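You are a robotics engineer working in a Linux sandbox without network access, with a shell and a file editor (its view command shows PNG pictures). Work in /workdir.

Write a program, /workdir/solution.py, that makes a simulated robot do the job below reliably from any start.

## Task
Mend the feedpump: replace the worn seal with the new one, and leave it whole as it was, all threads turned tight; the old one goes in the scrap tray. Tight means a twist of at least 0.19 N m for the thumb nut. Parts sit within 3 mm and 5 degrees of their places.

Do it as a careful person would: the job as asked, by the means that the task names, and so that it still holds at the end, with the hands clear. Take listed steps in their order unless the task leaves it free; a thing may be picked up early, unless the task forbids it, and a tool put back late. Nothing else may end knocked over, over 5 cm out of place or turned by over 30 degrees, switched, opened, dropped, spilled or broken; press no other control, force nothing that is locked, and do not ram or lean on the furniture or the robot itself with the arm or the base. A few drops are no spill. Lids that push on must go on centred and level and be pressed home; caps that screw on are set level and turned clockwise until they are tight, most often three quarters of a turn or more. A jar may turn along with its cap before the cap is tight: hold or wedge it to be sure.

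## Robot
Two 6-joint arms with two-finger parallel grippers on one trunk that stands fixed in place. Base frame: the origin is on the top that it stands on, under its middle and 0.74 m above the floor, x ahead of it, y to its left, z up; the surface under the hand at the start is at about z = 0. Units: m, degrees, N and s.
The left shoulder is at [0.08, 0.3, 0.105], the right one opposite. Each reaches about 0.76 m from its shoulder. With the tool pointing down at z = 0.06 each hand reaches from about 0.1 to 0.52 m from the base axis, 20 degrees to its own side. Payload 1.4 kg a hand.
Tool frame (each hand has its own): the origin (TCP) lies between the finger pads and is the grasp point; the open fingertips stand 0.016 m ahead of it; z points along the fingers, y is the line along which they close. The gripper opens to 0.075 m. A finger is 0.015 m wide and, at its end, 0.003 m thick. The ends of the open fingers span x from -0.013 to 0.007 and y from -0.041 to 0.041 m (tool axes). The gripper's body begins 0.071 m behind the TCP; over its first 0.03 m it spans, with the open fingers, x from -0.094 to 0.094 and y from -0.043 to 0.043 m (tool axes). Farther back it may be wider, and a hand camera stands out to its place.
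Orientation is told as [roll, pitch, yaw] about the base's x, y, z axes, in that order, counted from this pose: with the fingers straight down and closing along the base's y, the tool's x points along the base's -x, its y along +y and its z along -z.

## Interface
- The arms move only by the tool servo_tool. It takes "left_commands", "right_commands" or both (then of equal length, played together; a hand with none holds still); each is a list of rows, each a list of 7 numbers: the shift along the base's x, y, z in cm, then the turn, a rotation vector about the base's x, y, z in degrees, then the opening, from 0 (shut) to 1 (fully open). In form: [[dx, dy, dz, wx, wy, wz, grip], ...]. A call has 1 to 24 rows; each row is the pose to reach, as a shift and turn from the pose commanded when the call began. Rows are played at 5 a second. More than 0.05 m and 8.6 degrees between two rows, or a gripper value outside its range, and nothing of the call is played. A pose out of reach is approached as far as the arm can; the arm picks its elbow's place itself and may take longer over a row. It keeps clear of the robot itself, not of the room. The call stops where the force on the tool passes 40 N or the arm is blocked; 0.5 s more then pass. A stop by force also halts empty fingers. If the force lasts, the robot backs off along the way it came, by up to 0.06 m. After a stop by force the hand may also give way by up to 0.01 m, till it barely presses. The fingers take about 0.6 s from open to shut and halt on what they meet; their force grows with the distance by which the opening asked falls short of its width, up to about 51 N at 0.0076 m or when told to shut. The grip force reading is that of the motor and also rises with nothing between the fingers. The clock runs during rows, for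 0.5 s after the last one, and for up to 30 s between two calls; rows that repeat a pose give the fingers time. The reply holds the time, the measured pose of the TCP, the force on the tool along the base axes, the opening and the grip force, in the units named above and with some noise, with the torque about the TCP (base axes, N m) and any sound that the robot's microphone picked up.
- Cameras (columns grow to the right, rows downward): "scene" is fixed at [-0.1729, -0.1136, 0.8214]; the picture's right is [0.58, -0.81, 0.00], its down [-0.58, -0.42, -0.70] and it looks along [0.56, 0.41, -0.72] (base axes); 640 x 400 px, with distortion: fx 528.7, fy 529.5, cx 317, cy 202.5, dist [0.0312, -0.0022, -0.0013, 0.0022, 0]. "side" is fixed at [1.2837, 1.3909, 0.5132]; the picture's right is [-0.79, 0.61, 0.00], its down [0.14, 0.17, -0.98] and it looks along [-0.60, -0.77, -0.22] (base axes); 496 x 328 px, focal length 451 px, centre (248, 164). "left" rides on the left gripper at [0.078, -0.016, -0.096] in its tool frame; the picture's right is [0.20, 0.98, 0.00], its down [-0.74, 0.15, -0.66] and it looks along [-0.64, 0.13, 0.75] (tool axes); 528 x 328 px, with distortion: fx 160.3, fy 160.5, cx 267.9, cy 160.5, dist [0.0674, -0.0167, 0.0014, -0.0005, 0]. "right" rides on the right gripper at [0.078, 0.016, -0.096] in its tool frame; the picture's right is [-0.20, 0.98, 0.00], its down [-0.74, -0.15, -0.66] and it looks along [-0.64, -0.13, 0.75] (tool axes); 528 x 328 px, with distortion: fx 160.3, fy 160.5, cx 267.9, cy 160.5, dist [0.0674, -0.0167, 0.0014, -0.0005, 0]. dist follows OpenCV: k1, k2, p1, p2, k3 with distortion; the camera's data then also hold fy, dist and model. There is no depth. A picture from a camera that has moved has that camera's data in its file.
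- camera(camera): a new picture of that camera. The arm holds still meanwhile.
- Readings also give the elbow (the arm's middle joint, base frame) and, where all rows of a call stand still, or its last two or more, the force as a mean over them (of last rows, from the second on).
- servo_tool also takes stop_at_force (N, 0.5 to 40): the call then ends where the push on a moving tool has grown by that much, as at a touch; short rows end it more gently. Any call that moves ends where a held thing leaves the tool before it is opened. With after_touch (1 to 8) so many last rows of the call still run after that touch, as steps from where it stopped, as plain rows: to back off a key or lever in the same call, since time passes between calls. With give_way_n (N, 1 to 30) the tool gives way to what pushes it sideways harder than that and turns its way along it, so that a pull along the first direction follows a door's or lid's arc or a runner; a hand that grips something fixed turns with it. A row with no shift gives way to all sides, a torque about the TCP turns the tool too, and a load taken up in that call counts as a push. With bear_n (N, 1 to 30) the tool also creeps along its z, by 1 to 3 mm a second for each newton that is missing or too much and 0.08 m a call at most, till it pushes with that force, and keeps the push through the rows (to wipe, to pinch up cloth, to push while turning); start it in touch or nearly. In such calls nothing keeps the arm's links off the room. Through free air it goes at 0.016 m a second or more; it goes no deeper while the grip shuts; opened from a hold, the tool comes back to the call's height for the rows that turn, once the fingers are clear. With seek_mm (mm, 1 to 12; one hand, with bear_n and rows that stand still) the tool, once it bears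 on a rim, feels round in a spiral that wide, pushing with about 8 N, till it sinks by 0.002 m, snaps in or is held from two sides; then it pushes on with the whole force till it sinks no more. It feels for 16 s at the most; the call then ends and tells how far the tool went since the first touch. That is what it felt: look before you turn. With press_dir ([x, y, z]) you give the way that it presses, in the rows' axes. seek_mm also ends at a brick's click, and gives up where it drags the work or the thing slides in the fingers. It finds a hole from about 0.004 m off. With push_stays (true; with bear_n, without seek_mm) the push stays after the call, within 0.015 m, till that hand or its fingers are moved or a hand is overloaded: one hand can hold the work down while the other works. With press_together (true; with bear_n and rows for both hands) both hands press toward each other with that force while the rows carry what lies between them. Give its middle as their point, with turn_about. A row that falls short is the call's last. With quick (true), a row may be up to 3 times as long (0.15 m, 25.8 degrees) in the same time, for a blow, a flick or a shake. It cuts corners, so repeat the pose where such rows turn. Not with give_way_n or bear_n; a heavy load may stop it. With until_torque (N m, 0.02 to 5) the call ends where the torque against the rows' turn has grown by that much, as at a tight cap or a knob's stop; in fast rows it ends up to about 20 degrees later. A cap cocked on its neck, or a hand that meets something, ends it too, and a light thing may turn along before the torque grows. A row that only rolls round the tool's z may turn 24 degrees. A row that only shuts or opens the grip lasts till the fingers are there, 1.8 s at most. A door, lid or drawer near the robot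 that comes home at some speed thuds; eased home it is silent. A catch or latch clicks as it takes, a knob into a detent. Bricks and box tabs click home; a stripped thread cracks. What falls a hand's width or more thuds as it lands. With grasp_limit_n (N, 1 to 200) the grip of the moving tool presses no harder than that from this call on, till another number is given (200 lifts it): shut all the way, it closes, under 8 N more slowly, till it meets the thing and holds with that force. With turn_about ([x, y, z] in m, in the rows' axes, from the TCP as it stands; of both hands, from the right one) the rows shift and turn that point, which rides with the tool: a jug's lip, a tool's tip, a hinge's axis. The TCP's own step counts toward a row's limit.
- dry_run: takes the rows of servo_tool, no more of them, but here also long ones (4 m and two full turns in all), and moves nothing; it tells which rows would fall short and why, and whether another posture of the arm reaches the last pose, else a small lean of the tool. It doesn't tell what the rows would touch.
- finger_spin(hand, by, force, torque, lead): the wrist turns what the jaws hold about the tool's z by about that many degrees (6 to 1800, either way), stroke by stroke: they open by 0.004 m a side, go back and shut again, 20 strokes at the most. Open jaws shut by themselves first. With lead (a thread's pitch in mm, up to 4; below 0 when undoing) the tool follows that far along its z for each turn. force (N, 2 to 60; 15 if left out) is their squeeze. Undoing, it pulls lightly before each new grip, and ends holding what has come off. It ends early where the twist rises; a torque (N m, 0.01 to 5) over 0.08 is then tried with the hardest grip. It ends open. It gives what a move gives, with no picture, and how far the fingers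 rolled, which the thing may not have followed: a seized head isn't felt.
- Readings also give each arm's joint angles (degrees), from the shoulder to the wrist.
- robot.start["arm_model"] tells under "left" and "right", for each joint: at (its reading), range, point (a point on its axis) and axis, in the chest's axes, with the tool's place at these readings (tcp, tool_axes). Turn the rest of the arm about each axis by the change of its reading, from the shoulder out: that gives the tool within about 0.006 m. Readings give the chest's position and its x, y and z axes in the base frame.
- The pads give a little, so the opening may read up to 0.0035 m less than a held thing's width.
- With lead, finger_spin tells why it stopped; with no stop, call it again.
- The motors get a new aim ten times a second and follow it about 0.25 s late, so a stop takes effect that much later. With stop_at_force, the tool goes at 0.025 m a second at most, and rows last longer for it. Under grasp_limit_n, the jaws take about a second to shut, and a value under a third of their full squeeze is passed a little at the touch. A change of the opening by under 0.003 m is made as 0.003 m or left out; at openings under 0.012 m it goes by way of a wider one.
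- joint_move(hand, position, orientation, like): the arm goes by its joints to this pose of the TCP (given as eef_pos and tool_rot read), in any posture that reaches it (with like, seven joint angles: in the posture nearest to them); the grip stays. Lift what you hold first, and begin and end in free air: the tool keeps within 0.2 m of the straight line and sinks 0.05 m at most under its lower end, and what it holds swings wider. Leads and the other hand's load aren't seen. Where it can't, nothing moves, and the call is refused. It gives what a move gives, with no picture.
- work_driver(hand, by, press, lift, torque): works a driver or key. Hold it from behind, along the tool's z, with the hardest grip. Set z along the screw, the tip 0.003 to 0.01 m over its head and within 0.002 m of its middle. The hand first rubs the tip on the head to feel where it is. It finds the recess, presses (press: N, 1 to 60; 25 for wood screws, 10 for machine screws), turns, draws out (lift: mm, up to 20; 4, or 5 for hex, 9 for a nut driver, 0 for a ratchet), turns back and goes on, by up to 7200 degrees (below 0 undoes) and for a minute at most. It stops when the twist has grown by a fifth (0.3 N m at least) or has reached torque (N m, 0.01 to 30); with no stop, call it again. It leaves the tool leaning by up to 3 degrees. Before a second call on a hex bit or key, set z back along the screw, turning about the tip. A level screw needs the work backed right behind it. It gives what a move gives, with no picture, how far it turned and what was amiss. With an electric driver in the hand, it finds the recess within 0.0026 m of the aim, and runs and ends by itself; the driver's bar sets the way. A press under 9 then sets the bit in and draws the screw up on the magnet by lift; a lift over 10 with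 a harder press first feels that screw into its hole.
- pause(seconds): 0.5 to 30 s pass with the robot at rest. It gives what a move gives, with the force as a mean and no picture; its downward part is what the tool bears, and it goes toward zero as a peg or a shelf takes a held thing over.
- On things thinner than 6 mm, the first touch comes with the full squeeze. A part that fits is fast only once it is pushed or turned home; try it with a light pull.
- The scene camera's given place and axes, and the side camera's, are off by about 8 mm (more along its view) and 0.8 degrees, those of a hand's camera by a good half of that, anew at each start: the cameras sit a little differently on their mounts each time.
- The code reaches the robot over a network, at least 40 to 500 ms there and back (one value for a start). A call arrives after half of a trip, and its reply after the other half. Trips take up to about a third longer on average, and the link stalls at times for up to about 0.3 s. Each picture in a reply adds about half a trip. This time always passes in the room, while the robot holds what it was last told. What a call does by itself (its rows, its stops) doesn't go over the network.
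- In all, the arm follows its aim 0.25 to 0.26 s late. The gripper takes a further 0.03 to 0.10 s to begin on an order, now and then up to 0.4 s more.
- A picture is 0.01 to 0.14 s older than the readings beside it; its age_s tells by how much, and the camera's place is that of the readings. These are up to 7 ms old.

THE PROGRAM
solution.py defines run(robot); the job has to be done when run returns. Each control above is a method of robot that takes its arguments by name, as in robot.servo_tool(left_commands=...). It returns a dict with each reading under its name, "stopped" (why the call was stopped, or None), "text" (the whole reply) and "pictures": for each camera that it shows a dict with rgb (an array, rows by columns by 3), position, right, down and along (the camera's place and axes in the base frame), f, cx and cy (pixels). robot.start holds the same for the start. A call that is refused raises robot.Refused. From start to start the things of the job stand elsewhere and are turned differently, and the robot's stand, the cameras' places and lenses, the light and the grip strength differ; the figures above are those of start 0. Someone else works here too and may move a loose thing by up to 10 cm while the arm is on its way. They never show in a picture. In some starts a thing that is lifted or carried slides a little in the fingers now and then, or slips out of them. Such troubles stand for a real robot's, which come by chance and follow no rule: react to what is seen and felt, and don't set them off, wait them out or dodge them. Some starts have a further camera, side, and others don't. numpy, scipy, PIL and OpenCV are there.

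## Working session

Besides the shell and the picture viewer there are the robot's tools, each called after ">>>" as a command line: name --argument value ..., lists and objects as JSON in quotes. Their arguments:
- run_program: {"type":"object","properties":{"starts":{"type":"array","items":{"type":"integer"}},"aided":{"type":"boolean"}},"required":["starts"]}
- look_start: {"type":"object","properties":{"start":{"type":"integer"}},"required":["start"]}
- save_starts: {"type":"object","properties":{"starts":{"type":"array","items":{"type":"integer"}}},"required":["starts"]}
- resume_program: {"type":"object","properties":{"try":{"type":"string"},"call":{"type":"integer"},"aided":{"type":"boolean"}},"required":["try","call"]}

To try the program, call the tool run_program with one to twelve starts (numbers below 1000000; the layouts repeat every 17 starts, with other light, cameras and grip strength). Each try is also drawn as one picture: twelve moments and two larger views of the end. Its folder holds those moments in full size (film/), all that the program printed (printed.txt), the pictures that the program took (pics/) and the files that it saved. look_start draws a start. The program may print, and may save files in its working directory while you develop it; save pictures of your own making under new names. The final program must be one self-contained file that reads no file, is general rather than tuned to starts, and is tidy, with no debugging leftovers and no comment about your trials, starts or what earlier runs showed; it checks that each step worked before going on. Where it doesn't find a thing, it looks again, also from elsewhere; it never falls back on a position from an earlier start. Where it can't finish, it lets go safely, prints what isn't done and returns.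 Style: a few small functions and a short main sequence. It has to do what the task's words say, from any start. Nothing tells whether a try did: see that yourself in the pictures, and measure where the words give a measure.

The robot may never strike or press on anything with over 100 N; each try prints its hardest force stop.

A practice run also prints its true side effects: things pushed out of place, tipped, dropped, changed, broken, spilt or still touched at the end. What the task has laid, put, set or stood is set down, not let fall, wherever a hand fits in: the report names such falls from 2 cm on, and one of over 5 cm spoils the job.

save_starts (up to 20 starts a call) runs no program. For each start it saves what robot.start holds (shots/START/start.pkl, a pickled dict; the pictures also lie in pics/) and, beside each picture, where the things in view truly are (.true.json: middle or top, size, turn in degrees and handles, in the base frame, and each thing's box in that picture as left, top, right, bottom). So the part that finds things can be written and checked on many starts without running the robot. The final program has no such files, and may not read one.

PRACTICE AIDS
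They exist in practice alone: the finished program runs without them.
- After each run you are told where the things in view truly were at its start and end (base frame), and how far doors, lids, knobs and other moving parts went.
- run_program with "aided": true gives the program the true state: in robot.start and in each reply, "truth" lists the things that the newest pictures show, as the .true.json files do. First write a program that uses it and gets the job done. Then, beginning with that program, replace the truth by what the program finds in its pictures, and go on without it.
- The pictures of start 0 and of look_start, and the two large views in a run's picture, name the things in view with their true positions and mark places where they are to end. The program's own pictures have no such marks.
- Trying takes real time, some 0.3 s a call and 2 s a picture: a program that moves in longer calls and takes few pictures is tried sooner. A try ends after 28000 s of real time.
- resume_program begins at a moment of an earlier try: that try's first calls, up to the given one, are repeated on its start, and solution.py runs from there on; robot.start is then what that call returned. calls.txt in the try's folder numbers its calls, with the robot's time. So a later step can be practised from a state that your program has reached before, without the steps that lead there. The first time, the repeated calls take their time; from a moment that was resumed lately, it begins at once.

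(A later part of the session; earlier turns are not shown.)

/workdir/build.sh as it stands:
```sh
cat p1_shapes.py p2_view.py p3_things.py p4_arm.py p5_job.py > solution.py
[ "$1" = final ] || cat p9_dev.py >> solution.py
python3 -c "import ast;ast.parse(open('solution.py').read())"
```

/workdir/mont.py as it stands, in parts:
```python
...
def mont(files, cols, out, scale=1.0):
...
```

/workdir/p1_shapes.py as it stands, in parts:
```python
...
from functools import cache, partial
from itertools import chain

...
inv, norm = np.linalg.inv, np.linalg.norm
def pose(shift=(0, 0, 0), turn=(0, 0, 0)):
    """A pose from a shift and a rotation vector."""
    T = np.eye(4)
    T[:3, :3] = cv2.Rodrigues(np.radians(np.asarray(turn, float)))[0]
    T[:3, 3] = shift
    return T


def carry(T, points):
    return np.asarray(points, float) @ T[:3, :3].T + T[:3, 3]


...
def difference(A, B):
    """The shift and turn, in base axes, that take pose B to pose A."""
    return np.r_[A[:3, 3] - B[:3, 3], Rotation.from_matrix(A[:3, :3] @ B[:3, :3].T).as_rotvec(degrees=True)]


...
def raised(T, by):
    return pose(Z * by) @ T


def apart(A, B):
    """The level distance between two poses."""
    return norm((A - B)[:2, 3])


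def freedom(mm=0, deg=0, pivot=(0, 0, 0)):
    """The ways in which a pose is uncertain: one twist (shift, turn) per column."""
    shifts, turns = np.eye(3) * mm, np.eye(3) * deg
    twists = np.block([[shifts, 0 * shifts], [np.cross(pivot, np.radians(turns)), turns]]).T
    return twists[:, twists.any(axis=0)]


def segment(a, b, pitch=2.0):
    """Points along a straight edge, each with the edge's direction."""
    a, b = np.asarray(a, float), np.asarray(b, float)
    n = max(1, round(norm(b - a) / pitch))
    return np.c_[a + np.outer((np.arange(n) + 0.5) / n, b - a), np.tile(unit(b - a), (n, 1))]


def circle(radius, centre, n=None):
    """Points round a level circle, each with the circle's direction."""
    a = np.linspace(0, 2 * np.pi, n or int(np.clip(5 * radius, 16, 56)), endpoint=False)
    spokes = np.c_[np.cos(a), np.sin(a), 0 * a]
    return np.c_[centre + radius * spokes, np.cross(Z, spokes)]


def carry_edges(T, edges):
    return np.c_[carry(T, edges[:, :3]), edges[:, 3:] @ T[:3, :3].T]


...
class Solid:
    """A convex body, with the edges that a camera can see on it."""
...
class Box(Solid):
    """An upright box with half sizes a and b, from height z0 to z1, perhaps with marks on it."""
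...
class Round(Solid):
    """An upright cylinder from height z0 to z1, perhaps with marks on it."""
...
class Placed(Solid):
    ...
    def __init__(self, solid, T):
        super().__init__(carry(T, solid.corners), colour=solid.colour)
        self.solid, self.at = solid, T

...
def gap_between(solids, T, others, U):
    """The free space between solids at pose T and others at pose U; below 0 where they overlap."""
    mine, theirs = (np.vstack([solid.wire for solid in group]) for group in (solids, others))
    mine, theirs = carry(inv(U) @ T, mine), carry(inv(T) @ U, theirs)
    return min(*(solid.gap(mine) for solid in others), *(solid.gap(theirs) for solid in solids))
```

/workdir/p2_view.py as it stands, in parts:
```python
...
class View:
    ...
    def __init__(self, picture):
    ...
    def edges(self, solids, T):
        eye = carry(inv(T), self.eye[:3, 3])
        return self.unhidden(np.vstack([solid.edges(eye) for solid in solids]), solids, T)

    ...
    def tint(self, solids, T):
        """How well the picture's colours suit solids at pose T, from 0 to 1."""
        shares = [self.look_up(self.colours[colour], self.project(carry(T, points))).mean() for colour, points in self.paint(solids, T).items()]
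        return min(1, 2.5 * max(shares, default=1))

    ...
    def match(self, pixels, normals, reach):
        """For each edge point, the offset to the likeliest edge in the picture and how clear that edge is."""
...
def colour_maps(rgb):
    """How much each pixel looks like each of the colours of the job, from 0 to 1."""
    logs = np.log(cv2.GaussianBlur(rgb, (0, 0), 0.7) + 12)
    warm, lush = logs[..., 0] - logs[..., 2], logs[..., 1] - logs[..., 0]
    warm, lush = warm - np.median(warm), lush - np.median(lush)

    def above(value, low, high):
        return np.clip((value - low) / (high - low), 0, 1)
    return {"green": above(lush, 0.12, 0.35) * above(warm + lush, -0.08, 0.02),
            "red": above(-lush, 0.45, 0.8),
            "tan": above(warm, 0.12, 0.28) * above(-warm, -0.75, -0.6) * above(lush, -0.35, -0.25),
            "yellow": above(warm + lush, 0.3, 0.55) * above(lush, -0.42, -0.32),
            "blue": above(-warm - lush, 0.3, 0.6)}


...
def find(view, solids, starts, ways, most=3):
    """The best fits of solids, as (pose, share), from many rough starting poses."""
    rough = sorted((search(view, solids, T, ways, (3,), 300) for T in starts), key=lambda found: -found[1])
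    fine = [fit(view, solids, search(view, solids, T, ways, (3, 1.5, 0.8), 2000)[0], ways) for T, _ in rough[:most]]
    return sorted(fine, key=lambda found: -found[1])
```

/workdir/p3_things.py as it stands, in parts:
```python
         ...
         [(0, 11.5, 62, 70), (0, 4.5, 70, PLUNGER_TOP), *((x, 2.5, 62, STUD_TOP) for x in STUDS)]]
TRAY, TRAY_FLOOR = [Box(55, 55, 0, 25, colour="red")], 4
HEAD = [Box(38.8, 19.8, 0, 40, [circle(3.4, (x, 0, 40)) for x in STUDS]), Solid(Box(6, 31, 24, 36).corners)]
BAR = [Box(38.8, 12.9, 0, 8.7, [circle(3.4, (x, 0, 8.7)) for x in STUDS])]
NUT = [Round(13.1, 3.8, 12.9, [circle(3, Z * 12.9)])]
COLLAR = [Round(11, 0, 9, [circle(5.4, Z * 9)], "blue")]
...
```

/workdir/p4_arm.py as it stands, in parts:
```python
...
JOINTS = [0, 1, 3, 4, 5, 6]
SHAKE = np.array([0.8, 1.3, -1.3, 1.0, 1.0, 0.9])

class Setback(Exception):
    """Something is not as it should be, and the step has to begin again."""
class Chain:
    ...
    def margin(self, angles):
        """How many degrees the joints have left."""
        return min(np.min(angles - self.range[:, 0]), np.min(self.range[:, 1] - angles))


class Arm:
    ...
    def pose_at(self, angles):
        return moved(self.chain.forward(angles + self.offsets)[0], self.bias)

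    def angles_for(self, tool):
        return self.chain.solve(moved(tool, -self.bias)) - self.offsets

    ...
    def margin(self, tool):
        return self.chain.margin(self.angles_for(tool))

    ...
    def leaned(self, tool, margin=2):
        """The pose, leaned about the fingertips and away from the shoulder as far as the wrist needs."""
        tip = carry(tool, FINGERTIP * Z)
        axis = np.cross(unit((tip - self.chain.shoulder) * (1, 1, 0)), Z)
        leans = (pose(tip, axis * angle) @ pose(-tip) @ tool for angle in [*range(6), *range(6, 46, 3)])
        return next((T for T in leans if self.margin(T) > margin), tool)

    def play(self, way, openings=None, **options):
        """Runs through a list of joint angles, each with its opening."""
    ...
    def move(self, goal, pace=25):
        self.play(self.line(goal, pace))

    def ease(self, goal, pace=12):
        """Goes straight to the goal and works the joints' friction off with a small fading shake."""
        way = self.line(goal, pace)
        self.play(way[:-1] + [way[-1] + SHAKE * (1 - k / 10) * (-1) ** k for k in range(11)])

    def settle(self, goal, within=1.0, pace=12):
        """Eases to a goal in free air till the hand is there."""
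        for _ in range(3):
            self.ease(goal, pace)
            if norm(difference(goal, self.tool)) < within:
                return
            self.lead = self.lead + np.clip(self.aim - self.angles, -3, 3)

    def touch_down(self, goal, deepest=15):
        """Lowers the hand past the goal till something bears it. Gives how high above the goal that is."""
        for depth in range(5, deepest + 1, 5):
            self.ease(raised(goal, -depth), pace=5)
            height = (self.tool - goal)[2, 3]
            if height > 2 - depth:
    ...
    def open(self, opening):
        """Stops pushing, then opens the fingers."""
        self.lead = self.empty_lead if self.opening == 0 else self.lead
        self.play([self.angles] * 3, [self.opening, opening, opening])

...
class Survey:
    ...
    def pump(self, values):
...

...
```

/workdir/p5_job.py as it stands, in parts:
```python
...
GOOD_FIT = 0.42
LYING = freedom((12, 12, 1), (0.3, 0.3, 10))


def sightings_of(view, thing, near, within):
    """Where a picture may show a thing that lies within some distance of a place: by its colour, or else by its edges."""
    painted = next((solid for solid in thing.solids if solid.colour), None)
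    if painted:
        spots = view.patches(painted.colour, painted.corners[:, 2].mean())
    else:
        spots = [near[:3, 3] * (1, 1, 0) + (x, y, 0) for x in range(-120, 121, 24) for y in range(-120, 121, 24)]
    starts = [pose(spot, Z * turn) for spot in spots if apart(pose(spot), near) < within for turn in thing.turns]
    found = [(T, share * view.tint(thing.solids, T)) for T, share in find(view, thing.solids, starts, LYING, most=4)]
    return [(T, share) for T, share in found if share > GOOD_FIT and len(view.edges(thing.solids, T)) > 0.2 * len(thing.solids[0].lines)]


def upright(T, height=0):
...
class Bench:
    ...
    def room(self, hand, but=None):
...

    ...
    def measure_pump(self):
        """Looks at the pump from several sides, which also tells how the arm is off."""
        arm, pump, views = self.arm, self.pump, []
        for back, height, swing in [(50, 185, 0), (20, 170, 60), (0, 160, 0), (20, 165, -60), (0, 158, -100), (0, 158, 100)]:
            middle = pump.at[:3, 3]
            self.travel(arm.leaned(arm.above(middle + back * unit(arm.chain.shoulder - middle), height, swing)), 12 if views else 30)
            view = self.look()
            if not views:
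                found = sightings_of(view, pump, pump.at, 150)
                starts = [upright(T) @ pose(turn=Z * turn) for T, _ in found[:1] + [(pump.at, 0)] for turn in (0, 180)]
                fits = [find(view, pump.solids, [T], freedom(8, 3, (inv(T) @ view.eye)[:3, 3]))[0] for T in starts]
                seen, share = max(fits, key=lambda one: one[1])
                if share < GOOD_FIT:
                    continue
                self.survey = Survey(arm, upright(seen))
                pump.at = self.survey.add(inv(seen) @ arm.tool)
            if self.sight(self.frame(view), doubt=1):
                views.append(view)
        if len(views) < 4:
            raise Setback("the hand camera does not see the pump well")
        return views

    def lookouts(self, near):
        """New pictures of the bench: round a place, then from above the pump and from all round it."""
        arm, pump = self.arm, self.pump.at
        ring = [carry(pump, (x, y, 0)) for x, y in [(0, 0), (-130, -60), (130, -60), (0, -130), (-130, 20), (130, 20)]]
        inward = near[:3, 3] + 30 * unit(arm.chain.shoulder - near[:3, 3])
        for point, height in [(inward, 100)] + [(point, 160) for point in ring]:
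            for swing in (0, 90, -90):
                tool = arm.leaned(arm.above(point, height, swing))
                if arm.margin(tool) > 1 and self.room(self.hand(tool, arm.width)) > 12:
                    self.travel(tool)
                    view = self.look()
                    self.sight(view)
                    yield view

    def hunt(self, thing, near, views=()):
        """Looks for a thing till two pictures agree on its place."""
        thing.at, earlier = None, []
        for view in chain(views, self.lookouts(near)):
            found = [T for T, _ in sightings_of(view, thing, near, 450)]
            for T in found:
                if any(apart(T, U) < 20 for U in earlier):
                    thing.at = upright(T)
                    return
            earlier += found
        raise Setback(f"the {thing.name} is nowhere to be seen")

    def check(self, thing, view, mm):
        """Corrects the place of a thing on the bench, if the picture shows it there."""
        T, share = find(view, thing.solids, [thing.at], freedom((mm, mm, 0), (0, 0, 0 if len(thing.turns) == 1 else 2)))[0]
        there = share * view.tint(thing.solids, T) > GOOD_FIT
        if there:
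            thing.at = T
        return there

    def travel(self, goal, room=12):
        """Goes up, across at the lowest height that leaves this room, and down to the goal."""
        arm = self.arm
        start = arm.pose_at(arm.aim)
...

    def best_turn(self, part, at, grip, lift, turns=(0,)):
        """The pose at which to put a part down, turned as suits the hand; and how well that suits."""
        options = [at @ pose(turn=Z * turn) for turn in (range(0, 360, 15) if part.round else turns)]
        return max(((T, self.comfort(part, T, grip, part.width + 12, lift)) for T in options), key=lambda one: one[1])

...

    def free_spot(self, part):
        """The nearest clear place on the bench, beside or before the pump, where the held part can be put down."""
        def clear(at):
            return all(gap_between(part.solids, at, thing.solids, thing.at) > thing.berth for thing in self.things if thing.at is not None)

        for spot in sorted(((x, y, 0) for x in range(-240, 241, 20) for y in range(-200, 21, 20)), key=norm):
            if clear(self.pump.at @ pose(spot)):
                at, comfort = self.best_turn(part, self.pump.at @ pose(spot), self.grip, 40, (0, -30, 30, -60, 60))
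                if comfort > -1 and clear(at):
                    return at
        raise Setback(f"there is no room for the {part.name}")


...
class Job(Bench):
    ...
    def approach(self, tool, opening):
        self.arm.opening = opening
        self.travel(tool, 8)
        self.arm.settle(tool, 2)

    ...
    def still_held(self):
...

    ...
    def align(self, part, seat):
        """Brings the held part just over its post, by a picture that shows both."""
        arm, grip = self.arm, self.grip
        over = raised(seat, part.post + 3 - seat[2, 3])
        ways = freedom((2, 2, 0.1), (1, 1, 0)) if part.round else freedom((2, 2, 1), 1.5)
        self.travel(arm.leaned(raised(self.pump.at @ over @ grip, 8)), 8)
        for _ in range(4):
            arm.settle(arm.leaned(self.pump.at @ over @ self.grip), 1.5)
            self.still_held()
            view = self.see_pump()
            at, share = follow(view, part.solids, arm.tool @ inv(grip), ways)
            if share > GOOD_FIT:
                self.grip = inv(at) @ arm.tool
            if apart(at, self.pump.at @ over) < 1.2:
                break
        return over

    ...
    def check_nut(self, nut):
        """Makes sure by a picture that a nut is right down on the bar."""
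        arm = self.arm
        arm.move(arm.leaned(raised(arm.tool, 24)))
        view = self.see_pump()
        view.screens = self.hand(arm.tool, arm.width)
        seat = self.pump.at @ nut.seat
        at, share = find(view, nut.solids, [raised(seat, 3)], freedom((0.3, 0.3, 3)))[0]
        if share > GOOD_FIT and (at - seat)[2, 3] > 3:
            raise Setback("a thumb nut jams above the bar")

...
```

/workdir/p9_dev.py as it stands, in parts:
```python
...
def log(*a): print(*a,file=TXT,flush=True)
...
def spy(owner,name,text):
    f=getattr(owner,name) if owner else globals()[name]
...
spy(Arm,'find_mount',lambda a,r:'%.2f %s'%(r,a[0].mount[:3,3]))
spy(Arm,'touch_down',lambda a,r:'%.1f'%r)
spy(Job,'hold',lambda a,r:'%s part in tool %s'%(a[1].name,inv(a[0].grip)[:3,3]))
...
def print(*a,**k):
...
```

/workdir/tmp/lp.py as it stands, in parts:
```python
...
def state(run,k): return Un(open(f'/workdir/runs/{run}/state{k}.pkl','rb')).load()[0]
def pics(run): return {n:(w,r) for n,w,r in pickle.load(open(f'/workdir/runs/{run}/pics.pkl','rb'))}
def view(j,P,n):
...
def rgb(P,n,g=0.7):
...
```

```bash
cd /workdir; python3 - <<'E'
def edit(f,*pairs):
    s=open(f).read()
    for a,b in pairs:
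        assert s.count(a)==1,(f,a,s.count(a))
        s=s.replace(a,b)
    open(f,'w').write(s)
open('tmp/ed.py','w').write('''def edit(f,*pairs):
    s=open('/workdir/'+f).read()
    for a,b in pairs:
        assert s.count(a)==1,(f,a,s.count(a))
        s=s.replace(a,b)
    open('/workdir/'+f,'w').write(s)
def swap(f,name,new):
    """replace a def (any indent) by new text"""
    import re
    L=open('/workdir/'+f).read().split('\\n'); idx=[i for i,l in enumerate(L) if re.match(r'\\s*def %s\\('%name,l)]
    assert len(idx)==1,(name,idx); i=idx[0]; ind=len(L[i])-len(L[i].lstrip()); k=i+1
    while k<len(L) and (not L[k].strip() or len(L[k])-len(L[k].lstrip())>ind): k+=1
    while not L[k-1].strip(): k-=1
    L[i:k]=new.strip('\\n').split('\\n') if new else []
    open('/workdir/'+f,'w').write('\\n'.join(L))
''')
exec(open('tmp/ed.py').read())
edit('p1_shapes.py',("super().__init__(carry(T, solid.corners), colour=solid.colour)","super().__init__(carry(T, solid.corners))"),
("from itertools import chain","from itertools import chain, product"))
swap('p2_view.py','patches','''
    def patches(self, solid):
        """Places on the bench where a patch of the solid's colour puts it, those of the likeliest size first."""
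        _, _, stats, middles = cv2.connectedComponentsWithStats((self.colours[solid.colour] > 0.5).astype(np.uint8))
        lens = np.array([[self.f[0], 0, self.centre[0]], [0, self.f[1], self.centre[1]], [0, 0, 1]])
        rays = np.c_[cv2.undistortPoints(middles[:, None], lens, self.dist)[:, 0], np.ones(len(middles))] @ self.eye[:3, :3].T
        depths = (solid.corners[:, 2].mean() - self.eye[2, 3]) / np.minimum(rays[:, 2], -0.01)
        sizes = stats[:, cv2.CC_STAT_AREA] * (depths / self.f[0]) ** 2 / np.ptp(solid.corners[:, :2], axis=0).prod()
        return [(self.eye[:3, 3] + rays[k] * depths[k]) * (1, 1, 0) for k in np.argsort(np.abs(np.log(sizes)))
                if k and stats[k, cv2.CC_STAT_AREA] > 5]
''')
edit('p2_view.py',('''            "blue": above(-warm - lush, 0.3, 0.6)}''','''            "blue": above(-warm - lush, 0.3, 0.6),
            "dark": above(cv2.medianBlur(grey.astype(np.uint8), 15) / grey, 1.2, 1.7)}'''),
('''    logs = np.log(cv2.GaussianBlur(rgb, (0, 0), 0.7) + 12)
''','''    logs, grey = np.log(cv2.GaussianBlur(rgb, (0, 0), 0.7) + 12), np.clip(rgb.mean(axis=-1), 12, 255)
'''))
edit('p3_things.py',('''TRAY, TRAY_FLOOR = [Box(55, 55, 0, 25, colour="red")], 4''',
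'''TRAY_RIM = [carry_edges(pose(turn=Z * turn), segment((54, -47, 25), (54, 47, 25))) for turn in range(0, 360, 90)]
TRAY, TRAY_FLOOR = [Solid(Box(54, 54, 0, 25).corners, np.vstack(TRAY_RIM), "red")], 4'''),
('''NUT = [Round(13.1, 3.8, 12.9, [circle(3, Z * 12.9)])]''','''NUT = [Round(13.1, 3.8, 12.9, [circle(3, Z * 12.9)]), Solid(Round(2.4, 12.5, 12.9).corners, colour="dark")]'''))
swap('p4_arm.py','settle','''
    def settle(self, goal, within=1.0, pace=12):
        """Eases to a goal in free air till the hand is there, learning how the arm sags."""
        for _ in range(4):
            self.ease(goal, pace)
            lead = self.lead + self.aim - self.angles
            if np.abs(lead).max() > (MOST_SAG if self.opening else 2 * MOST_SAG):
                self.lead = self.empty_lead = np.zeros(6)
                raise Setback("something is in the hand's way")
            self.lead = lead
            if norm(difference(goal, self.tool)) < within:
                return
''')
edit('p4_arm.py',("SHAKE = np.array([0.8, 1.3, -1.3, 1.0, 1.0, 0.9])","SHAKE, MOST_SAG = np.array([0.8, 1.3, -1.3, 1.0, 1.0, 0.9]), 2.0"))
swap('p5_job.py','sightings_of','''
def sightings_of(view, thing, near, within):
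    """Where a picture may show a thing that lies within some distance of a place: by its colour, or else by its edges."""
    painted = next((solid for solid in thing.solids if solid.colour), None)
    if painted:
        spots = [spot for spot in view.patches(painted) if apart(pose(spot), near) < within][:8]
    else:
        spots = [near[:3, 3] * (1, 1, 0) + (x, y, 0) for x, y in product(range(-120, 121, 24), repeat=2)]
    starts = [pose(spot, Z * turn) for spot in spots for turn in thing.turns]
    found = [(T, share * view.tint(thing.solids, T)) for T, share in find(view, thing.solids, starts, LYING, most=4)]
    return [(T, share) for T, share in found if share > GOOD_FIT and len(view.edges(thing.solids, T)) > 0.2 * len(thing.solids[0].lines)]
''')
swap('p5_job.py','check','''
    def check(self, thing, view, mm):
        """Corrects the place of a thing on the bench, if the picture shows it there."""
        ways = freedom((mm, mm, 0)) if len(thing.turns) == 1 else freedom((mm, mm, mm / 3), 2 * Z)
        starts = [pose((x, y, 0)) @ thing.at for x, y in product((0, -mm, mm), repeat=2)]
        T, share = find(view, thing.solids, starts, ways)[0]
        there = share * view.tint(thing.solids, T) > GOOD_FIT and apart(T, thing.at) < 3 * mm
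        if there:
            thing.at = T
        return there
''')
swap('p5_job.py','travel','''
    def clearance(self, angles):
        """The room round the hand at these joint angles, also over the bench."""
        hand = self.hand(self.arm.pose_at(angles), max(self.arm.width, self.arm.opening))
        return min(self.room(hand), *(carry(T, solid.corners)[:, 2].min() for solids, T in hand for solid in solids))

    def travel(self, goal, room=12):
        """Goes up, across by the lowest way that leaves this room, and down to the goal."""
        arm = self.arm
        ends = arm.pose_at(arm.aim), goal

        @cache
        def stop(end, lift):
            angles = arm.angles_for(arm.leaned(raised(ends[end], lift)))
            return angles if arm.chain.margin(angles) > -1 and self.clearance(angles) > room else None

        for up, over in sorted(product(LIFTS, repeat=2), key=lambda lifts: sum(lifts)):
            first, last = stop(0, up), stop(1, over)
            if first is not None and last is not None:
                span = difference(arm.pose_at(last), arm.pose_at(first))
                way = list(np.linspace(first, last, 4 * int(max(norm(span[:3]) / 30, abs(last - first).max() / 7.5)) + 5))
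                if all(self.clearance(angles) > room for k in (2, 0, 1, 3) for angles in way[k::4]):
                    break
        else:
            raise Setback("the hand finds no clear way")
        if up:
            arm.move(arm.pose_at(first))
        arm.play(way[4::4])
        if over:
            arm.move(goal)
''')
edit('p5_job.py',("LYING = freedom((12, 12, 1), (0.3, 0.3, 10))","LYING = freedom((12, 12, 1), (0.3, 0.3, 10))\nLIFTS = (0, 10, 20, 35, 50, 70, 90, 110, 130, 155, 180)"),
("self.travel(tool, 8)","self.travel(tool)"),("@ over @ grip, 8)), 8)","@ over @ grip, 10)))"),
("find(view, nut.solids, [raised(seat, 3)]","find(view, nut.solids[:1], [raised(seat, 3)]"),
("@ self.grip), 1.5)\n            self.still_held()","@ self.grip), 1.2)\n            self.still_held()"),
("12 if views else 30","12 if views else 25"))
swap('p5_job.py','free_spot','''
    def free_spot(self, part):
        """The nearest clear place on the bench, beside or before the pump, where the held part can be put down."""
        spots = sorted(product(range(-240, 241, 20), range(-200, 21, 20), [0]), key=norm)
        for turn, spot in product((0, -30, 30, -60, 60), spots):
            at = self.pump.at @ pose(spot, Z * turn)
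            if all(gap_between(part.solids, at, thing.solids, thing.at) > thing.berth for thing in self.things if thing.at is not None):
                at, comfort = self.best_turn(part, at, self.grip, 40)
                if comfort > -1:
                    return at
        raise Setback(f"there is no room for the {part.name}")
''')
edit('p5_job.py',("def best_turn(self, part, at, grip, lift, turns=(0,)):","def best_turn(self, part, at, grip, lift):"),("if part.round else turns)]","if part.round else [0])]"),
('turned as suits the hand; and','turned as suits the hand if the part is round; and'))
edit('p9_dev.py',("spy(Arm,'touch_down'","spy(Arm,'settle',lambda a,r:'lead %s miss %s'%(a[0].lead,difference(a[0].tool,a[1])))\nspy(Arm,'touch_down'"))
E
sh build.sh; cat > tmp/h2.py <<'E'
exec(open('/workdir/tmp/lp.py').read())
ims=[]
j=state('018_start15',6); P=pics('018_start15'); j.arm.width=20; j.tray.solids=TRAY; a=j.tray.at
for n in (179,186):
    v=view(j,P,n); j.tray.at=a; print(j.check(j.tray,v,8),(inv(j.pump.at)@j.tray.at)[:3,3],[((inv(j.pump.at)@T)[:3,3],s) for T,s in sightings_of(v,j.tray,a,450)])
j=state('018_start13',11); P=pics('018_start13'); nut=j.nuts[1]; j.arm.width=38; nut.solids=NUT; a=nut.at
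for n in (258,261,263,268,271,276):
    nut.at=a; v=view(j,P,n); print(n,j.check(nut,v,8),(inv(j.pump.at)@nut.at)[:3,3],[((inv(j.pump.at)@T)[:3,3],round(s,2)) for T,s in sightings_of(v,nut,a,450)]); ims+=[rgb(P,n),cv2.cvtColor((v.colours['dark']*255).astype(np.uint8),cv2.COLOR_GRAY2BGR)]
mont(ims[:6],2,'tmp/o.png')
E
python3 tmp/h2.py; python3 tmp/g1.py 1 15
```

```text
True [199.92   0.6   -3.26] [(array([199.86,   0.44,  -3.22]), 0.819841206073761), (array([199.79,   0.55,  -3.37]), 0.8164005875587463), (array([199.95,   0.49,  -2.93]), 0.7579909563064575), (array([199.92,   0.64,  -3.12]), 0.7542571425437927)]
True [199.19  -0.74  -3.84] [(array([199.17,  -0.75,  -3.73]), 0.7534468173980713), (array([196.81,  -0.74,  -3.73]), 0.6355159878730774), (array([196.91,  -0.74,  -3.71]), 0.6294817924499512)]
258 True [-57.36 -99.36   0.  ] [(array([-57.59, -99.43,  -0.36]), 0.61)]
261 True [-57.58 -99.11   0.  ] [(array([-57.9 , -98.9 ,  -0.79]), 0.74)]
263 True [ -55.95 -100.65    0.  ] [(array([ -56.35, -100.86,   -0.96]), 0.7), (array([   2.72, -101.18,   -0.14]), 0.59)]
268 True [-58.5  -96.94   0.  ] [(array([  0.85, -98.03,  -0.41]), 0.79), (array([-68.02, -43.03,  -0.31]), 0.44), (array([-68.09, -42.61,  -0.73]), 0.43)]
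271 True [-60.9  -97.78   0.  ] [(array([-60.47, -97.65,   0.99]), 0.79), (array([ 81.85, 328.8 ,  -0.54]), 0.56)]
276 True [-58.37 -98.55   0.  ] []
1 [   3.   -9. -177.] [11, 10, 11, 11, 9, 11] [   0 -100] [ -60 -100] [  80 -100] [-120 -180] [-120    0] | seal yaw 147 lean 0 room 40.5 margin 29 side -0.0 8s
15 [-0. -0. -0.] [11, 11, 11, 11, 8, 11] [   0 -100] [ -60 -100] [-140 -120] [  40 -180] [-120    0] | seal yaw 64 lean 0 room 50.1 margin 14 side 0.0 10s
```

```bash
cd /workdir; python3 - <<'E'
exec(open('tmp/ed.py').read())
edit('p5_job.py',("found = [T for T, _ in sightings_of(view, thing, near, 450)]","found = [T for T, _ in sightings_of(view, thing, near, 450) if self.room([(thing.solids, T)], thing) > -4]"))
E
sh build.sh
```

```text
(no output)
```

>>> run_program --starts '[0,2,3,4,5,6,7,8,9,10,11,15]' --aided true

```text
start 0: the program ran to its end; ended at 719 s after 266 calls; force stops 0; side effects: none; picture: runs/019_start0/film.png
truly, at the start (base frame, m): wash block middle [0.392, 0.272, 0.054], turned -135.0 degrees; new seal middle [0.455, 0.177, 0.005], turned 20.0 degrees; pump head middle [0.392, 0.272, 0.082], turned -135.0 degrees; clamp bar middle [0.392, 0.272, 0.107], turned -135.0 degrees; thumb nut middle [0.412, 0.292, 0.117], turned -135.0 degrees; thumb nut middle [0.373, 0.252, 0.117], turned -135.0 degrees; pmp scrap top [0.251, 0.131, 0.004], turned -135.0 degrees; scrap tray middle [0.251, 0.131, 0.013], turned -135.0 degrees; leaflet middle [0.572, -0.001, 0.133], turned -152.0 degrees
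truly, at the end (base frame, m): wash block middle [0.392, 0.272, 0.054], turned -135.0 degrees; pump head middle [0.393, 0.272, 0.082], turned -135.0 degrees; clamp bar middle [0.225, 0.351, 0.005], turned -131.0 degrees; thumb nut middle [0.382, 0.382, 0.013], turned -56.0 degrees; thumb nut middle [0.325, 0.344, 0.007], turned -19.0 degrees; worn seal middle [0.247, 0.131, 0.009], turned -166.0 degrees; pmp scrap top [0.251, 0.131, 0.004], turned -135.0 degrees; leaflet middle [0.572, -0.001, 0.133], turned -152.0 degrees; scrap tray middle [0.251, 0.131, 0.013], turned -135.0 degrees
fit the clamp bar: the clamp bar is out of reach
fit the clamp bar: the clamp bar is out of reach
fit the clamp bar: the clamp bar is out of reach
fit the clamp bar: the clamp bar is out of reach
fit the clamp bar: the clamp bar is out of reach
Not done: fit the clamp bar, fit a thumb nut, screw it down, fit a thumb nut, screw it down, tighten the other nut again, take the hand away

start 2: the program ran to its end; ended at 935 s after 403 calls; force stops 0; side effects: none; picture: runs/019_start2/film.png
truly, at the start (base frame, m): wash block middle [0.322, 0.202, 0.054], turned -135.0 degrees; new seal middle [0.343, 0.349, 0.005], turned 82.0 degrees; pump head middle [0.322, 0.202, 0.082], turned -135.0 degrees; clamp bar middle [0.322, 0.202, 0.107], turned -135.0 degrees; thumb nut middle [0.342, 0.221, 0.117], turned -135.0 degrees; thumb nut middle [0.302, 0.182, 0.117], turned -135.0 degrees; pmp scrap top [0.18, 0.06, 0.004], turned -135.0 degrees; scrap tray middle [0.18, 0.06, 0.013], turned -135.0 degrees; leaflet middle [0.591, -0.003, 0.133], turned -122.0 degrees
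truly, at the end (base frame, m): wash block middle [0.322, 0.202, 0.054], turned -135.0 degrees; new seal middle [0.322, 0.201, 0.075], turned 63.0 degrees; pump head middle [0.322, 0.202, 0.082], turned -136.0 degrees; clamp bar middle [0.322, 0.201, 0.106], turned -135.0 degrees; thumb nut middle [0.342, 0.221, 0.117], turned -15.0 degrees; thumb nut middle [0.302, 0.182, 0.117], turned 98.0 degrees; worn seal middle [0.177, 0.062, 0.009], turned 177.0 degrees; pmp scrap top [0.18, 0.06, 0.004], turned -135.0 degrees; scrap tray middle [0.18, 0.06, 0.013], turned -135.0 degrees; leaflet middle [0.591, -0.003, 0.133], turned -122.0 degrees
fit a thumb nut: the fingers did not get down beside the thumb nut
fit a thumb nut: the fingers did not get down beside the thumb nut
fit a thumb nut: the fingers did not get down beside the thumb nut
fit a thumb nut: the fingers did not get down beside the thumb nut
The pump has its new seal and is whole again.

start 3: the program ran to its end; ended at 816 s after 352 calls; force stops 0; side effects: none; picture: runs/019_start3/film.png
truly, at the start (base frame, m): wash block middle [0.357, 0.237, 0.054], turned -135.0 degrees; new seal middle [0.437, 0.362, 0.005], turned 142.0 degrees; pump head middle [0.357, 0.237, 0.082], turned -135.0 degrees; clamp bar middle [0.357, 0.237, 0.107], turned -135.0 degrees; thumb nut middle [0.377, 0.257, 0.117], turned -135.0 degrees; thumb nut middle [0.337, 0.217, 0.117], turned -135.0 degrees; pmp scrap top [0.216, 0.095, 0.004], turned -135.0 degrees; leaflet middle [0.595, 0.077, 0.133], turned -146.0 degrees; scrap tray middle [0.216, 0.095, 0.013], turned -135.0 degrees
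truly, at the end (base frame, m): wash block middle [0.357, 0.237, 0.054], turned -135.0 degrees; pump head middle [0.357, 0.237, 0.082], turned -136.0 degrees; clamp bar middle [0.357, 0.236, 0.106], turned -136.0 degrees; thumb nut middle [0.377, 0.257, 0.117], turned 66.0 degrees; thumb nut middle [0.337, 0.217, 0.117], turned 132.0 degrees; worn seal middle [0.218, 0.09, 0.009], turned 179.0 degrees; pmp scrap top [0.216, 0.095, 0.004], turned -135.0 degrees; scrap tray middle [0.216, 0.095, 0.013], turned -135.0 degrees; leaflet middle [0.595, 0.077, 0.133], turned -146.0 degrees
The pump has its new seal and is whole again.

start 4: the program ran to its end; ended at 848 s after 359 calls; force stops 0; side effects: none; picture: runs/019_start4/film.png
truly, at the start (base frame, m): wash block middle [0.322, 0.202, 0.054], turned -135.0 degrees; new seal middle [0.478, 0.231, 0.005], turned 175.0 degrees; pump head middle [0.322, 0.202, 0.082], turned -135.0 degrees; clamp bar middle [0.322, 0.202, 0.107], turned -135.0 degrees; thumb nut middle [0.342, 0.221, 0.117], turned -135.0 degrees; thumb nut middle [0.302, 0.182, 0.117], turned -135.0 degrees; pmp scrap top [0.18, 0.06, 0.004], turned -135.0 degrees; leaflet middle [0.532, -0.002, 0.133], turned -138.0 degrees; scrap tray middle [0.18, 0.06, 0.013], turned -135.0 degrees
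truly, at the end (base frame, m): wash block middle [0.322, 0.201, 0.054], turned -135.0 degrees; new seal middle [0.322, 0.202, 0.075], turned 172.0 degrees; pump head middle [0.322, 0.202, 0.082], turned -135.0 degrees; clamp bar middle [0.322, 0.202, 0.106], turned -135.0 degrees; thumb nut middle [0.342, 0.221, 0.117], turned 87.0 degrees; thumb nut middle [0.302, 0.182, 0.117], turned 131.0 degrees; pmp scrap top [0.18, 0.06, 0.004], turned -135.0 degrees; scrap tray middle [0.18, 0.06, 0.013], turned -135.0 degrees; leaflet middle [0.532, -0.002, 0.133], turned -138.0 degrees
The pump has its new seal and is whole again.

start 5: the program ran to its end; ended at 496 s after 209 calls; force stops 0; side effects: none; picture: runs/019_start5/film.png
truly, at the start (base frame, m): wash block middle [0.322, 0.202, 0.054], turned -135.0 degrees; new seal middle [0.423, 0.25, 0.005], turned 78.0 degrees; pump head middle [0.322, 0.202, 0.082], turned -135.0 degrees; clamp bar middle [0.322, 0.202, 0.107], turned -135.0 degrees; thumb nut middle [0.342, 0.221, 0.117], turned -135.0 degrees; thumb nut middle [0.302, 0.182, 0.117], turned -135.0 degrees; pmp scrap top [0.18, 0.06, 0.004], turned -135.0 degrees; leaflet middle [0.506, -0.03, 0.133], turned -145.0 degrees; scrap tray middle [0.18, 0.06, 0.013], turned -135.0 degrees
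truly, at the end (base frame, m): wash block middle [0.322, 0.202, 0.054], turned -135.0 degrees; support ring middle [0.321, 0.202, 0.066], turned -135.0 degrees; new seal middle [0.322, 0.201, 0.075], turned 67.0 degrees; seal collar middle [0.322, 0.202, 0.085], turned -134.0 degrees; pump head middle [0.348, 0.335, 0.02], turned -135.0 degrees; clamp bar middle [0.195, 0.218, 0.005], turned -135.0 degrees; thumb nut middle [0.292, 0.318, 0.007], turned 112.0 degrees; thumb nut middle [0.255, 0.276, 0.007], turned 145.0 degrees; worn seal middle [0.182, 0.053, 0.009], turned 180.0 degrees; pmp scrap top [0.18, 0.06, 0.004], turned -135.0 degrees; leaflet middle [0.506, -0.03, 0.133], turned -145.0 degrees; scrap tray middle [0.18, 0.06, 0.013], turned -135.0 degrees
fit the pump head: stopped in row 4 (left hand): the held thing left the tool; the commanded pose is now the measured one
EXC RuntimeError('slip')

start 6: the program ran to its end; ended at 936 s after 379 calls; force stops 0; side effects: none; picture: runs/019_start6/film.png
truly, at the start (base frame, m): wash block middle [0.392, 0.272, 0.054], turned -135.0 degrees; new seal middle [0.29, 0.298, 0.005], turned 59.0 degrees; pump head middle [0.392, 0.272, 0.082], turned -135.0 degrees; clamp bar middle [0.392, 0.272, 0.107], turned -135.0 degrees; thumb nut middle [0.412, 0.292, 0.117], turned -135.0 degrees; thumb nut middle [0.373, 0.252, 0.117], turned -135.0 degrees; pmp scrap top [0.251, 0.131, 0.004], turned -135.0 degrees; scrap tray middle [0.251, 0.131, 0.013], turned -135.0 degrees; leaflet middle [0.71, 0.053, 0.133], turned -132.0 degrees
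truly, at the end (base frame, m): wash block middle [0.392, 0.272, 0.054], turned -135.0 degrees; new seal middle [0.392, 0.272, 0.075], turned 60.0 degrees; pump head middle [0.392, 0.272, 0.082], turned -135.0 degrees; clamp bar middle [0.392, 0.272, 0.106], turned -135.0 degrees; thumb nut middle [0.412, 0.292, 0.117], turned -14.0 degrees; thumb nut middle [0.373, 0.252, 0.117], turned 123.0 degrees; worn seal middle [0.251, 0.126, 0.009], turned -159.0 degrees; pmp scrap top [0.251, 0.131, 0.004], turned -135.0 degrees; scrap tray middle [0.251, 0.131, 0.013], turned -135.0 degrees; leaflet middle [0.71, 0.053, 0.133], turned -132.0 degrees
The pump has its new seal and is whole again.

start 7: the program ran to its end; ended at 895 s after 377 calls; force stops 0; side effects: none; picture: runs/019_start7/film.png
truly, at the start (base frame, m): wash block middle [0.322, 0.202, 0.054], turned -135.0 degrees; new seal middle [0.237, 0.152, 0.005], turned -180.0 degrees; pump head middle [0.322, 0.202, 0.082], turned -135.0 degrees; clamp bar middle [0.322, 0.202, 0.107], turned -135.0 degrees; thumb nut middle [0.342, 0.221, 0.117], turned -135.0 degrees; thumb nut middle [0.302, 0.182, 0.117], turned -135.0 degrees; pmp scrap top [0.18, 0.06, 0.004], turned -135.0 degrees; scrap tray middle [0.18, 0.06, 0.013], turned -135.0 degrees; leaflet middle [0.634, 0.029, 0.133], turned -140.0 degrees
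truly, at the end (base frame, m): wash block middle [0.322, 0.202, 0.054], turned -135.0 degrees; new seal middle [0.322, 0.201, 0.075], turned 166.0 degrees; pump head middle [0.322, 0.202, 0.082], turned -135.0 degrees; clamp bar middle [0.322, 0.201, 0.106], turned -135.0 degrees; thumb nut middle [0.342, 0.221, 0.117], turned 68.0 degrees; thumb nut middle [0.302, 0.182, 0.117], turned 124.0 degrees; worn seal middle [0.184, 0.058, 0.009], turned -180.0 degrees; pmp scrap top [0.18, 0.06, 0.004], turned -135.0 degrees; scrap tray middle [0.18, 0.06, 0.013], turned -135.0 degrees; leaflet middle [0.634, 0.029, 0.133], turned -140.0 degrees
The pump has its new seal and is whole again.

start 8: the program ran to its end; ended at 860 s after 358 calls; force stops 0; side effects: none; picture: runs/019_start8/film.png
truly, at the start (base frame, m): wash block middle [0.357, 0.308, 0.054], turned -135.0 degrees; new seal middle [0.314, 0.423, 0.005], turned -97.0 degrees; pump head middle [0.357, 0.308, 0.082], turned -135.0 degrees; clamp bar middle [0.357, 0.308, 0.107], turned -135.0 degrees; thumb nut middle [0.377, 0.327, 0.117], turned -135.0 degrees; thumb nut middle [0.337, 0.288, 0.117], turned -135.0 degrees; pmp scrap top [0.216, 0.166, 0.004], turned -135.0 degrees; scrap tray middle [0.216, 0.166, 0.013], turned -135.0 degrees; leaflet middle [0.504, 0.001, 0.133], turned -127.0 degrees
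truly, at the end (base frame, m): wash block middle [0.357, 0.308, 0.054], turned -135.0 degrees; new seal middle [0.357, 0.308, 0.075], turned -125.0 degrees; pump head middle [0.357, 0.308, 0.082], turned -135.0 degrees; clamp bar middle [0.357, 0.307, 0.106], turned -135.0 degrees; thumb nut middle [0.377, 0.327, 0.117], turned -25.0 degrees; thumb nut middle [0.337, 0.288, 0.117], turned 93.0 degrees; worn seal middle [0.213, 0.166, 0.009], turned 180.0 degrees; pmp scrap top [0.216, 0.166, 0.004], turned -135.0 degrees; scrap tray middle [0.216, 0.166, 0.013], turned -135.0 degrees; leaflet middle [0.504, 0.001, 0.133], turned -127.0 degrees
The pump has its new seal and is whole again.

start 9: the program ran to its end; ended at 877 s after 346 calls; force stops 0; side effects: none; picture: runs/019_start9/film.png
truly, at the start (base frame, m): wash block middle [0.322, 0.202, 0.054], turned -135.0 degrees; new seal middle [0.485, 0.246, 0.005], turned -46.0 degrees; pump head middle [0.322, 0.202, 0.082], turned -135.0 degrees; clamp bar middle [0.322, 0.202, 0.107], turned -135.0 degrees; thumb nut middle [0.342, 0.221, 0.117], turned -135.0 degrees; thumb nut middle [0.302, 0.182, 0.117], turned -135.0 degrees; pmp scrap top [0.18, 0.06, 0.004], turned -135.0 degrees; scrap tray middle [0.18, 0.06, 0.013], turned -135.0 degrees; leaflet middle [0.552, -0.043, 0.133], turned -145.0 degrees
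truly, at the end (base frame, m): wash block middle [0.322, 0.201, 0.054], turned -135.0 degrees; new seal middle [0.322, 0.202, 0.075], turned -55.0 degrees; pump head middle [0.322, 0.202, 0.082], turned -135.0 degrees; clamp bar middle [0.322, 0.201, 0.106], turned -135.0 degrees; thumb nut middle [0.342, 0.221, 0.117], turned 65.0 degrees; thumb nut middle [0.302, 0.182, 0.117], turned 124.0 degrees; worn seal middle [0.181, 0.056, 0.009], turned -180.0 degrees; pmp scrap top [0.18, 0.06, 0.004], turned -135.0 degrees; scrap tray middle [0.18, 0.06, 0.013], turned -135.0 degrees; leaflet middle [0.552, -0.043, 0.133], turned -145.0 degrees
The pump has its new seal and is whole again.

start 10: the program ran to its end; ended at 582 s after 243 calls; force stops 0; side effects: none; picture: runs/019_start10/film.png
truly, at the start (base frame, m): wash block middle [0.322, 0.343, 0.054], turned -135.0 degrees; new seal middle [0.251, 0.38, 0.005], turned -42.0 degrees; pump head middle [0.322, 0.343, 0.082], turned -135.0 degrees; clamp bar middle [0.322, 0.343, 0.106], turned -135.0 degrees; thumb nut middle [0.342, 0.363, 0.117], turned -135.0 degrees; thumb nut middle [0.302, 0.323, 0.117], turned -135.0 degrees; pmp scrap top [0.18, 0.202, 0.004], turned -135.0 degrees; leaflet middle [0.44, 0.111, 0.133], turned -116.0 degrees; scrap tray middle [0.18, 0.202, 0.013], turned -135.0 degrees
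truly, at the end (base frame, m): wash block middle [0.322, 0.343, 0.054], turned -135.0 degrees; new seal middle [0.251, 0.38, 0.005], turned -42.0 degrees; pump head middle [0.322, 0.343, 0.082], turned -135.0 degrees; clamp bar middle [0.322, 0.343, 0.106], turned -135.0 degrees; thumb nut middle [0.342, 0.363, 0.117], turned -135.0 degrees; thumb nut middle [0.302, 0.323, 0.117], turned -135.0 degrees; pmp scrap top [0.18, 0.202, 0.004], turned -135.0 degrees; scrap tray middle [0.18, 0.202, 0.013], turned -135.0 degrees; leaflet middle [0.44, 0.111, 0.133], turned -116.0 degrees
find the things: the scrap tray is nowhere to be seen
find the things: the scrap tray is nowhere to be seen
find the things: the scrap tray is nowhere to be seen
find the things: the scrap tray is nowhere to be seen
find the things: the scrap tray is nowhere to be seen
Not done: find the things, take off the thumb nut, take off the thumb nut, take off the clamp bar, take off the pump head, take off the seal collar, scrap the worn seal, fit the new seal, fit the seal collar, fit the pump head, fit the clamp bar, fit a thumb nut, screw it down, fit a thumb nut, screw it down, tighten the other nut again, take the hand away

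start 11: the program ran to its end; ended at 926 s after 368 calls; force stops 0; side effects: none; picture: runs/019_start11/film.png
truly, at the start (base frame, m): wash block middle [0.357, 0.237, 0.054], turned -135.0 degrees; new seal middle [0.506, 0.493, 0.005], turned -143.0 degrees; pump head middle [0.357, 0.237, 0.082], turned -135.0 degrees; clamp bar middle [0.357, 0.237, 0.107], turned -135.0 degrees; thumb nut middle [0.377, 0.257, 0.117], turned -135.0 degrees; thumb nut middle [0.337, 0.217, 0.117], turned -135.0 degrees; pmp scrap top [0.216, 0.095, 0.004], turned -135.0 degrees; scrap tray middle [0.216, 0.095, 0.013], turned -135.0 degrees; leaflet middle [0.504, -0.015, 0.133], turned -115.0 degrees
truly, at the end (base frame, m): wash block middle [0.357, 0.237, 0.054], turned -135.0 degrees; new seal middle [0.357, 0.237, 0.075], turned 161.0 degrees; pump head middle [0.357, 0.237, 0.082], turned -135.0 degrees; clamp bar middle [0.357, 0.237, 0.106], turned -136.0 degrees; thumb nut middle [0.377, 0.257, 0.117], turned 68.0 degrees; thumb nut middle [0.337, 0.217, 0.117], turned 119.0 degrees; worn seal middle [0.217, 0.094, 0.009], turned -179.0 degrees; pmp scrap top [0.216, 0.095, 0.004], turned -135.0 degrees; scrap tray middle [0.216, 0.095, 0.013], turned -135.0 degrees; leaflet middle [0.504, -0.015, 0.133], turned -115.0 degrees
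The pump has its new seal and is whole again.

start 15: the program ran to its end; ended at 738 s after 307 calls; force stops 0; side effects: none; picture: runs/019_start15/film.png
truly, at the start (base frame, m): wash block middle [0.235, -0.08, 0.054], turned -90.0 degrees; new seal middle [0.222, 0.154, 0.005], turned -41.0 degrees; pump head middle [0.235, -0.08, 0.082], turned -90.0 degrees; clamp bar middle [0.235, -0.08, 0.107], turned -90.0 degrees; thumb nut middle [0.235, -0.052, 0.117], turned -90.0 degrees; thumb nut middle [0.235, -0.108, 0.117], turned -90.0 degrees; pmp scrap top [0.235, -0.28, 0.004], turned -90.0 degrees; scrap tray middle [0.235, -0.28, 0.013], turned -90.0 degrees; leaflet middle [0.564, -0.105, 0.133], turned -80.0 degrees
truly, at the end (base frame, m): wash block middle [0.235, -0.08, 0.054], turned -90.0 degrees; new seal middle [0.235, -0.08, 0.075], turned -101.0 degrees; pump head middle [0.235, -0.08, 0.082], turned -91.0 degrees; clamp bar middle [0.235, -0.08, 0.106], turned -91.0 degrees; thumb nut middle [0.235, -0.052, 0.117], turned 132.0 degrees; thumb nut middle [0.136, -0.08, 0.007], turned 162.0 degrees; worn seal middle [0.24, -0.284, 0.009], turned -137.0 degrees; pmp scrap top [0.238, -0.285, 0.004], turned -90.0 degrees; scrap tray middle [0.238, -0.285, 0.013], turned -90.0 degrees; leaflet middle [0.564, -0.105, 0.133], turned -80.0 degrees
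fit a thumb nut: the hand finds no clear way
fit a thumb nut: the hand finds no clear way
fit a thumb nut: the hand finds no clear way
fit a thumb nut: the hand finds no clear way
fit a thumb nut: the hand finds no clear way
Not done: fit a thumb nut, screw it down, tighten the other nut again, take the hand away
```

```bash
cd /workdir
cat > tmp/L.sh <<'E'
# usage: L.sh run fromcall tocall [cut]
awk -v a=$2 -v b=$3 '{ if ($1 ~ /^[0-9]+$/) n=$1; if (n>=a && n<=b) print }' /workdir/runs/$1/log.txt | sed 's/approach\///; s/settle\/ease/settle/; s/look\/look//; s/; the commanded pose is now the measured one//; s/   */ /g' | grep -vE "${5:-zzzz}" | cut -c1-${4:-170}
E
grep -n "====" runs/019_start0/log.txt | cut -c1-60; grep -o "^[0-9]* .*TRUTH.*" runs/019_start0/log.txt | sed 's/PIC.*TRUTH//; s/   */ /g' | cut -c1-200 | tail -22
```

```text
1:==== step 0 find the things call 0 cpu 1
28:==== step 1 take off the thumb nut call 15 cpu 13
84:==== step 2 take off the thumb nut call 62 cpu 15
128:==== step 3 take off the clamp bar call 97 cpu 17
151:==== step 4 take off the pump head call 112 cpu 18
179:==== step 5 take off the seal collar call 131 cpu 20
204:==== step 6 scrap the worn seal call 148 cpu 22
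233:==== step 7 fit the new seal call 168 cpu 25
272:==== step 8 fit the seal collar call 194 cpu 29
309:==== step 9 fit the pump head call 218 cpu 33
345:==== step 10 fit the clamp bar call 242 cpu 35
2 wash block [ 392. 272. 54. -135. 0.]; new seal [ 22.6 111.7 5. 155. 0. ]; pump head [ 0. -0. 82. 0. 0.]; clamp bar [ 0. -0. 107. 0. 0.]; thumb nut [ 27.6 0.7 117. 0. 0. ] [-28.3 -0. 117. 0. 0. ]; sc
68 thumb nut [ -3.5 -98.3 7. 116. 0. ] [-28.3 -0. 117. 0. 0. ]
102 clamp bar [ -0.7 -0.7 107. 0. 0. ]; thumb nut [ -3.5 -98.3 7. 116. 0. ] [-70.7 -84.9 13. 79. 90. ]
117 clamp bar [ 76.4 -103.2 5. 0. 0. ]
136 support ring [ 0. -0. 66. 0. 0.]; seal collar [-0.7 0.7 85. -1. 0. ]; pump head [-166.9 -75. 20. 0. 0. ]; worn seal [-0.7 0.7 75. -1. 0. ]
154 seal collar [-120.2 4.2 5. 30. 0. ]
162 worn seal [203.6 -1.4 80. -31. 0. ]
186 new seal [ -2.8 1.4 103. -140. 1. ]
190 new seal [ -0.7 0.7 104. -140. 1. ]
199 new seal [ 0. -0. 75. -141. 0.]
212 seal collar [ -2.1 0.7 102. 75. 1. ]
214 seal collar [ -1.4 -0. 102. 75. 1. ]
238 seal collar [-0.7 -0.7 85. 75. 0. ]; pump head [ -1.4 1.4 148. 0. 0. ]
247 pump head [-0.7 0.7 82. 0. 0. ]; clamp bar [ 62.2 -173.9 5. 4. 0. ]
249 worn seal [202.2 -2.8 9. -31. 0. ]
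```

```bash
cd /workdir; tail -32 runs/019_start5/log.txt | head -18 | cut -c1-200; tail -3 runs/019_start5/log.txt | cut -c1-300
```

```text
     . check pump head True [0.84, 0.84, 0.84] [-165.2  -75.7    1. ][0.  0.  0.2]
199 t482 pick_up/ease [-133.6  -78.2   17.9][  -0.   -20.1 -179.7] F [-1  0  0] w52.2 g0  
200 t483 pick_up/hold/shut [-133.6  -77.6   17.9][  -0.2  -20.  -179.6] F [1 1 0] w40.0 g57  
     . hold pump head part in tool [-23.9   0.   26.7]
201 t485 pick_up/lift/move [-123.3  -86.    23. ][  2.1 -16.9 179.6] F [ 0  0 -6] w40.0 g57  
202 t487 pick_up/lift/settle/ease [-123.   -84.1   26.8][  1.3 -17.  179.6] F [ 1  0 -5] w40.0 g57  
203 t490 pick_up/lift/settle/ease [-130.7  -80.1   37.5][  0.4 -19.6 180. ] F [ 0  1 -5] w40.0 g57  
     . settle lead [-0.  -1.1 -1.3 -1.4  0.6  0.2] miss [-2.1 -0.7  0.1  0.   0.5 -0.1]
204 t492 put_on/align/travel/move [-132.4  -77.9   80.5][  0.3 -19.7 180. ] F [-3  0 -6] w40.0 g57  
205 t493 put_on/align/travel [-82.  -21.7 147.6][  -6.4  -23.9 -177.2] F [-1  1 -2] w0.0 g40 stopped in row 4 (left hand): the held thing left the tool; the commanded pose is now the measured one ['st
PRINT fit the pump head: stopped in row 4 (left hand): the held thing left the tool; the commanded pose is now the measured one
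206 t495 recover/open [-82.2 -21.8 147.4][  -6.4  -23.8 -177.2] F [-1  0  1] w51.5 g0  
207 t495 recover/move [-82.1 -21.8 172.5][  -6.8  -24.1 -177. ] F [-3  1 -2] w51.5 g0  
Traceback (most recent call last):
  File "solution.py", line 1244, in run
    else: _run(rec)
          ~~~~^^^^^
  File "solution.py", line 1143, in run
208 PIC look | TRUTH pump head [-112.4  -75.7   20.     0.     0. ]; thumb nut [ -4.9 -99.7   7.  -80.    0. ] [ -60.8 -103.2    7.  -113.     0. ]
209 PIC  | TRUTH seal collar [ 0. -0. 85.  1.  0.]; worn seal [204.4   6.4   9.  -45.    0. ]
END call 209 t 495.4 cpu 31
```

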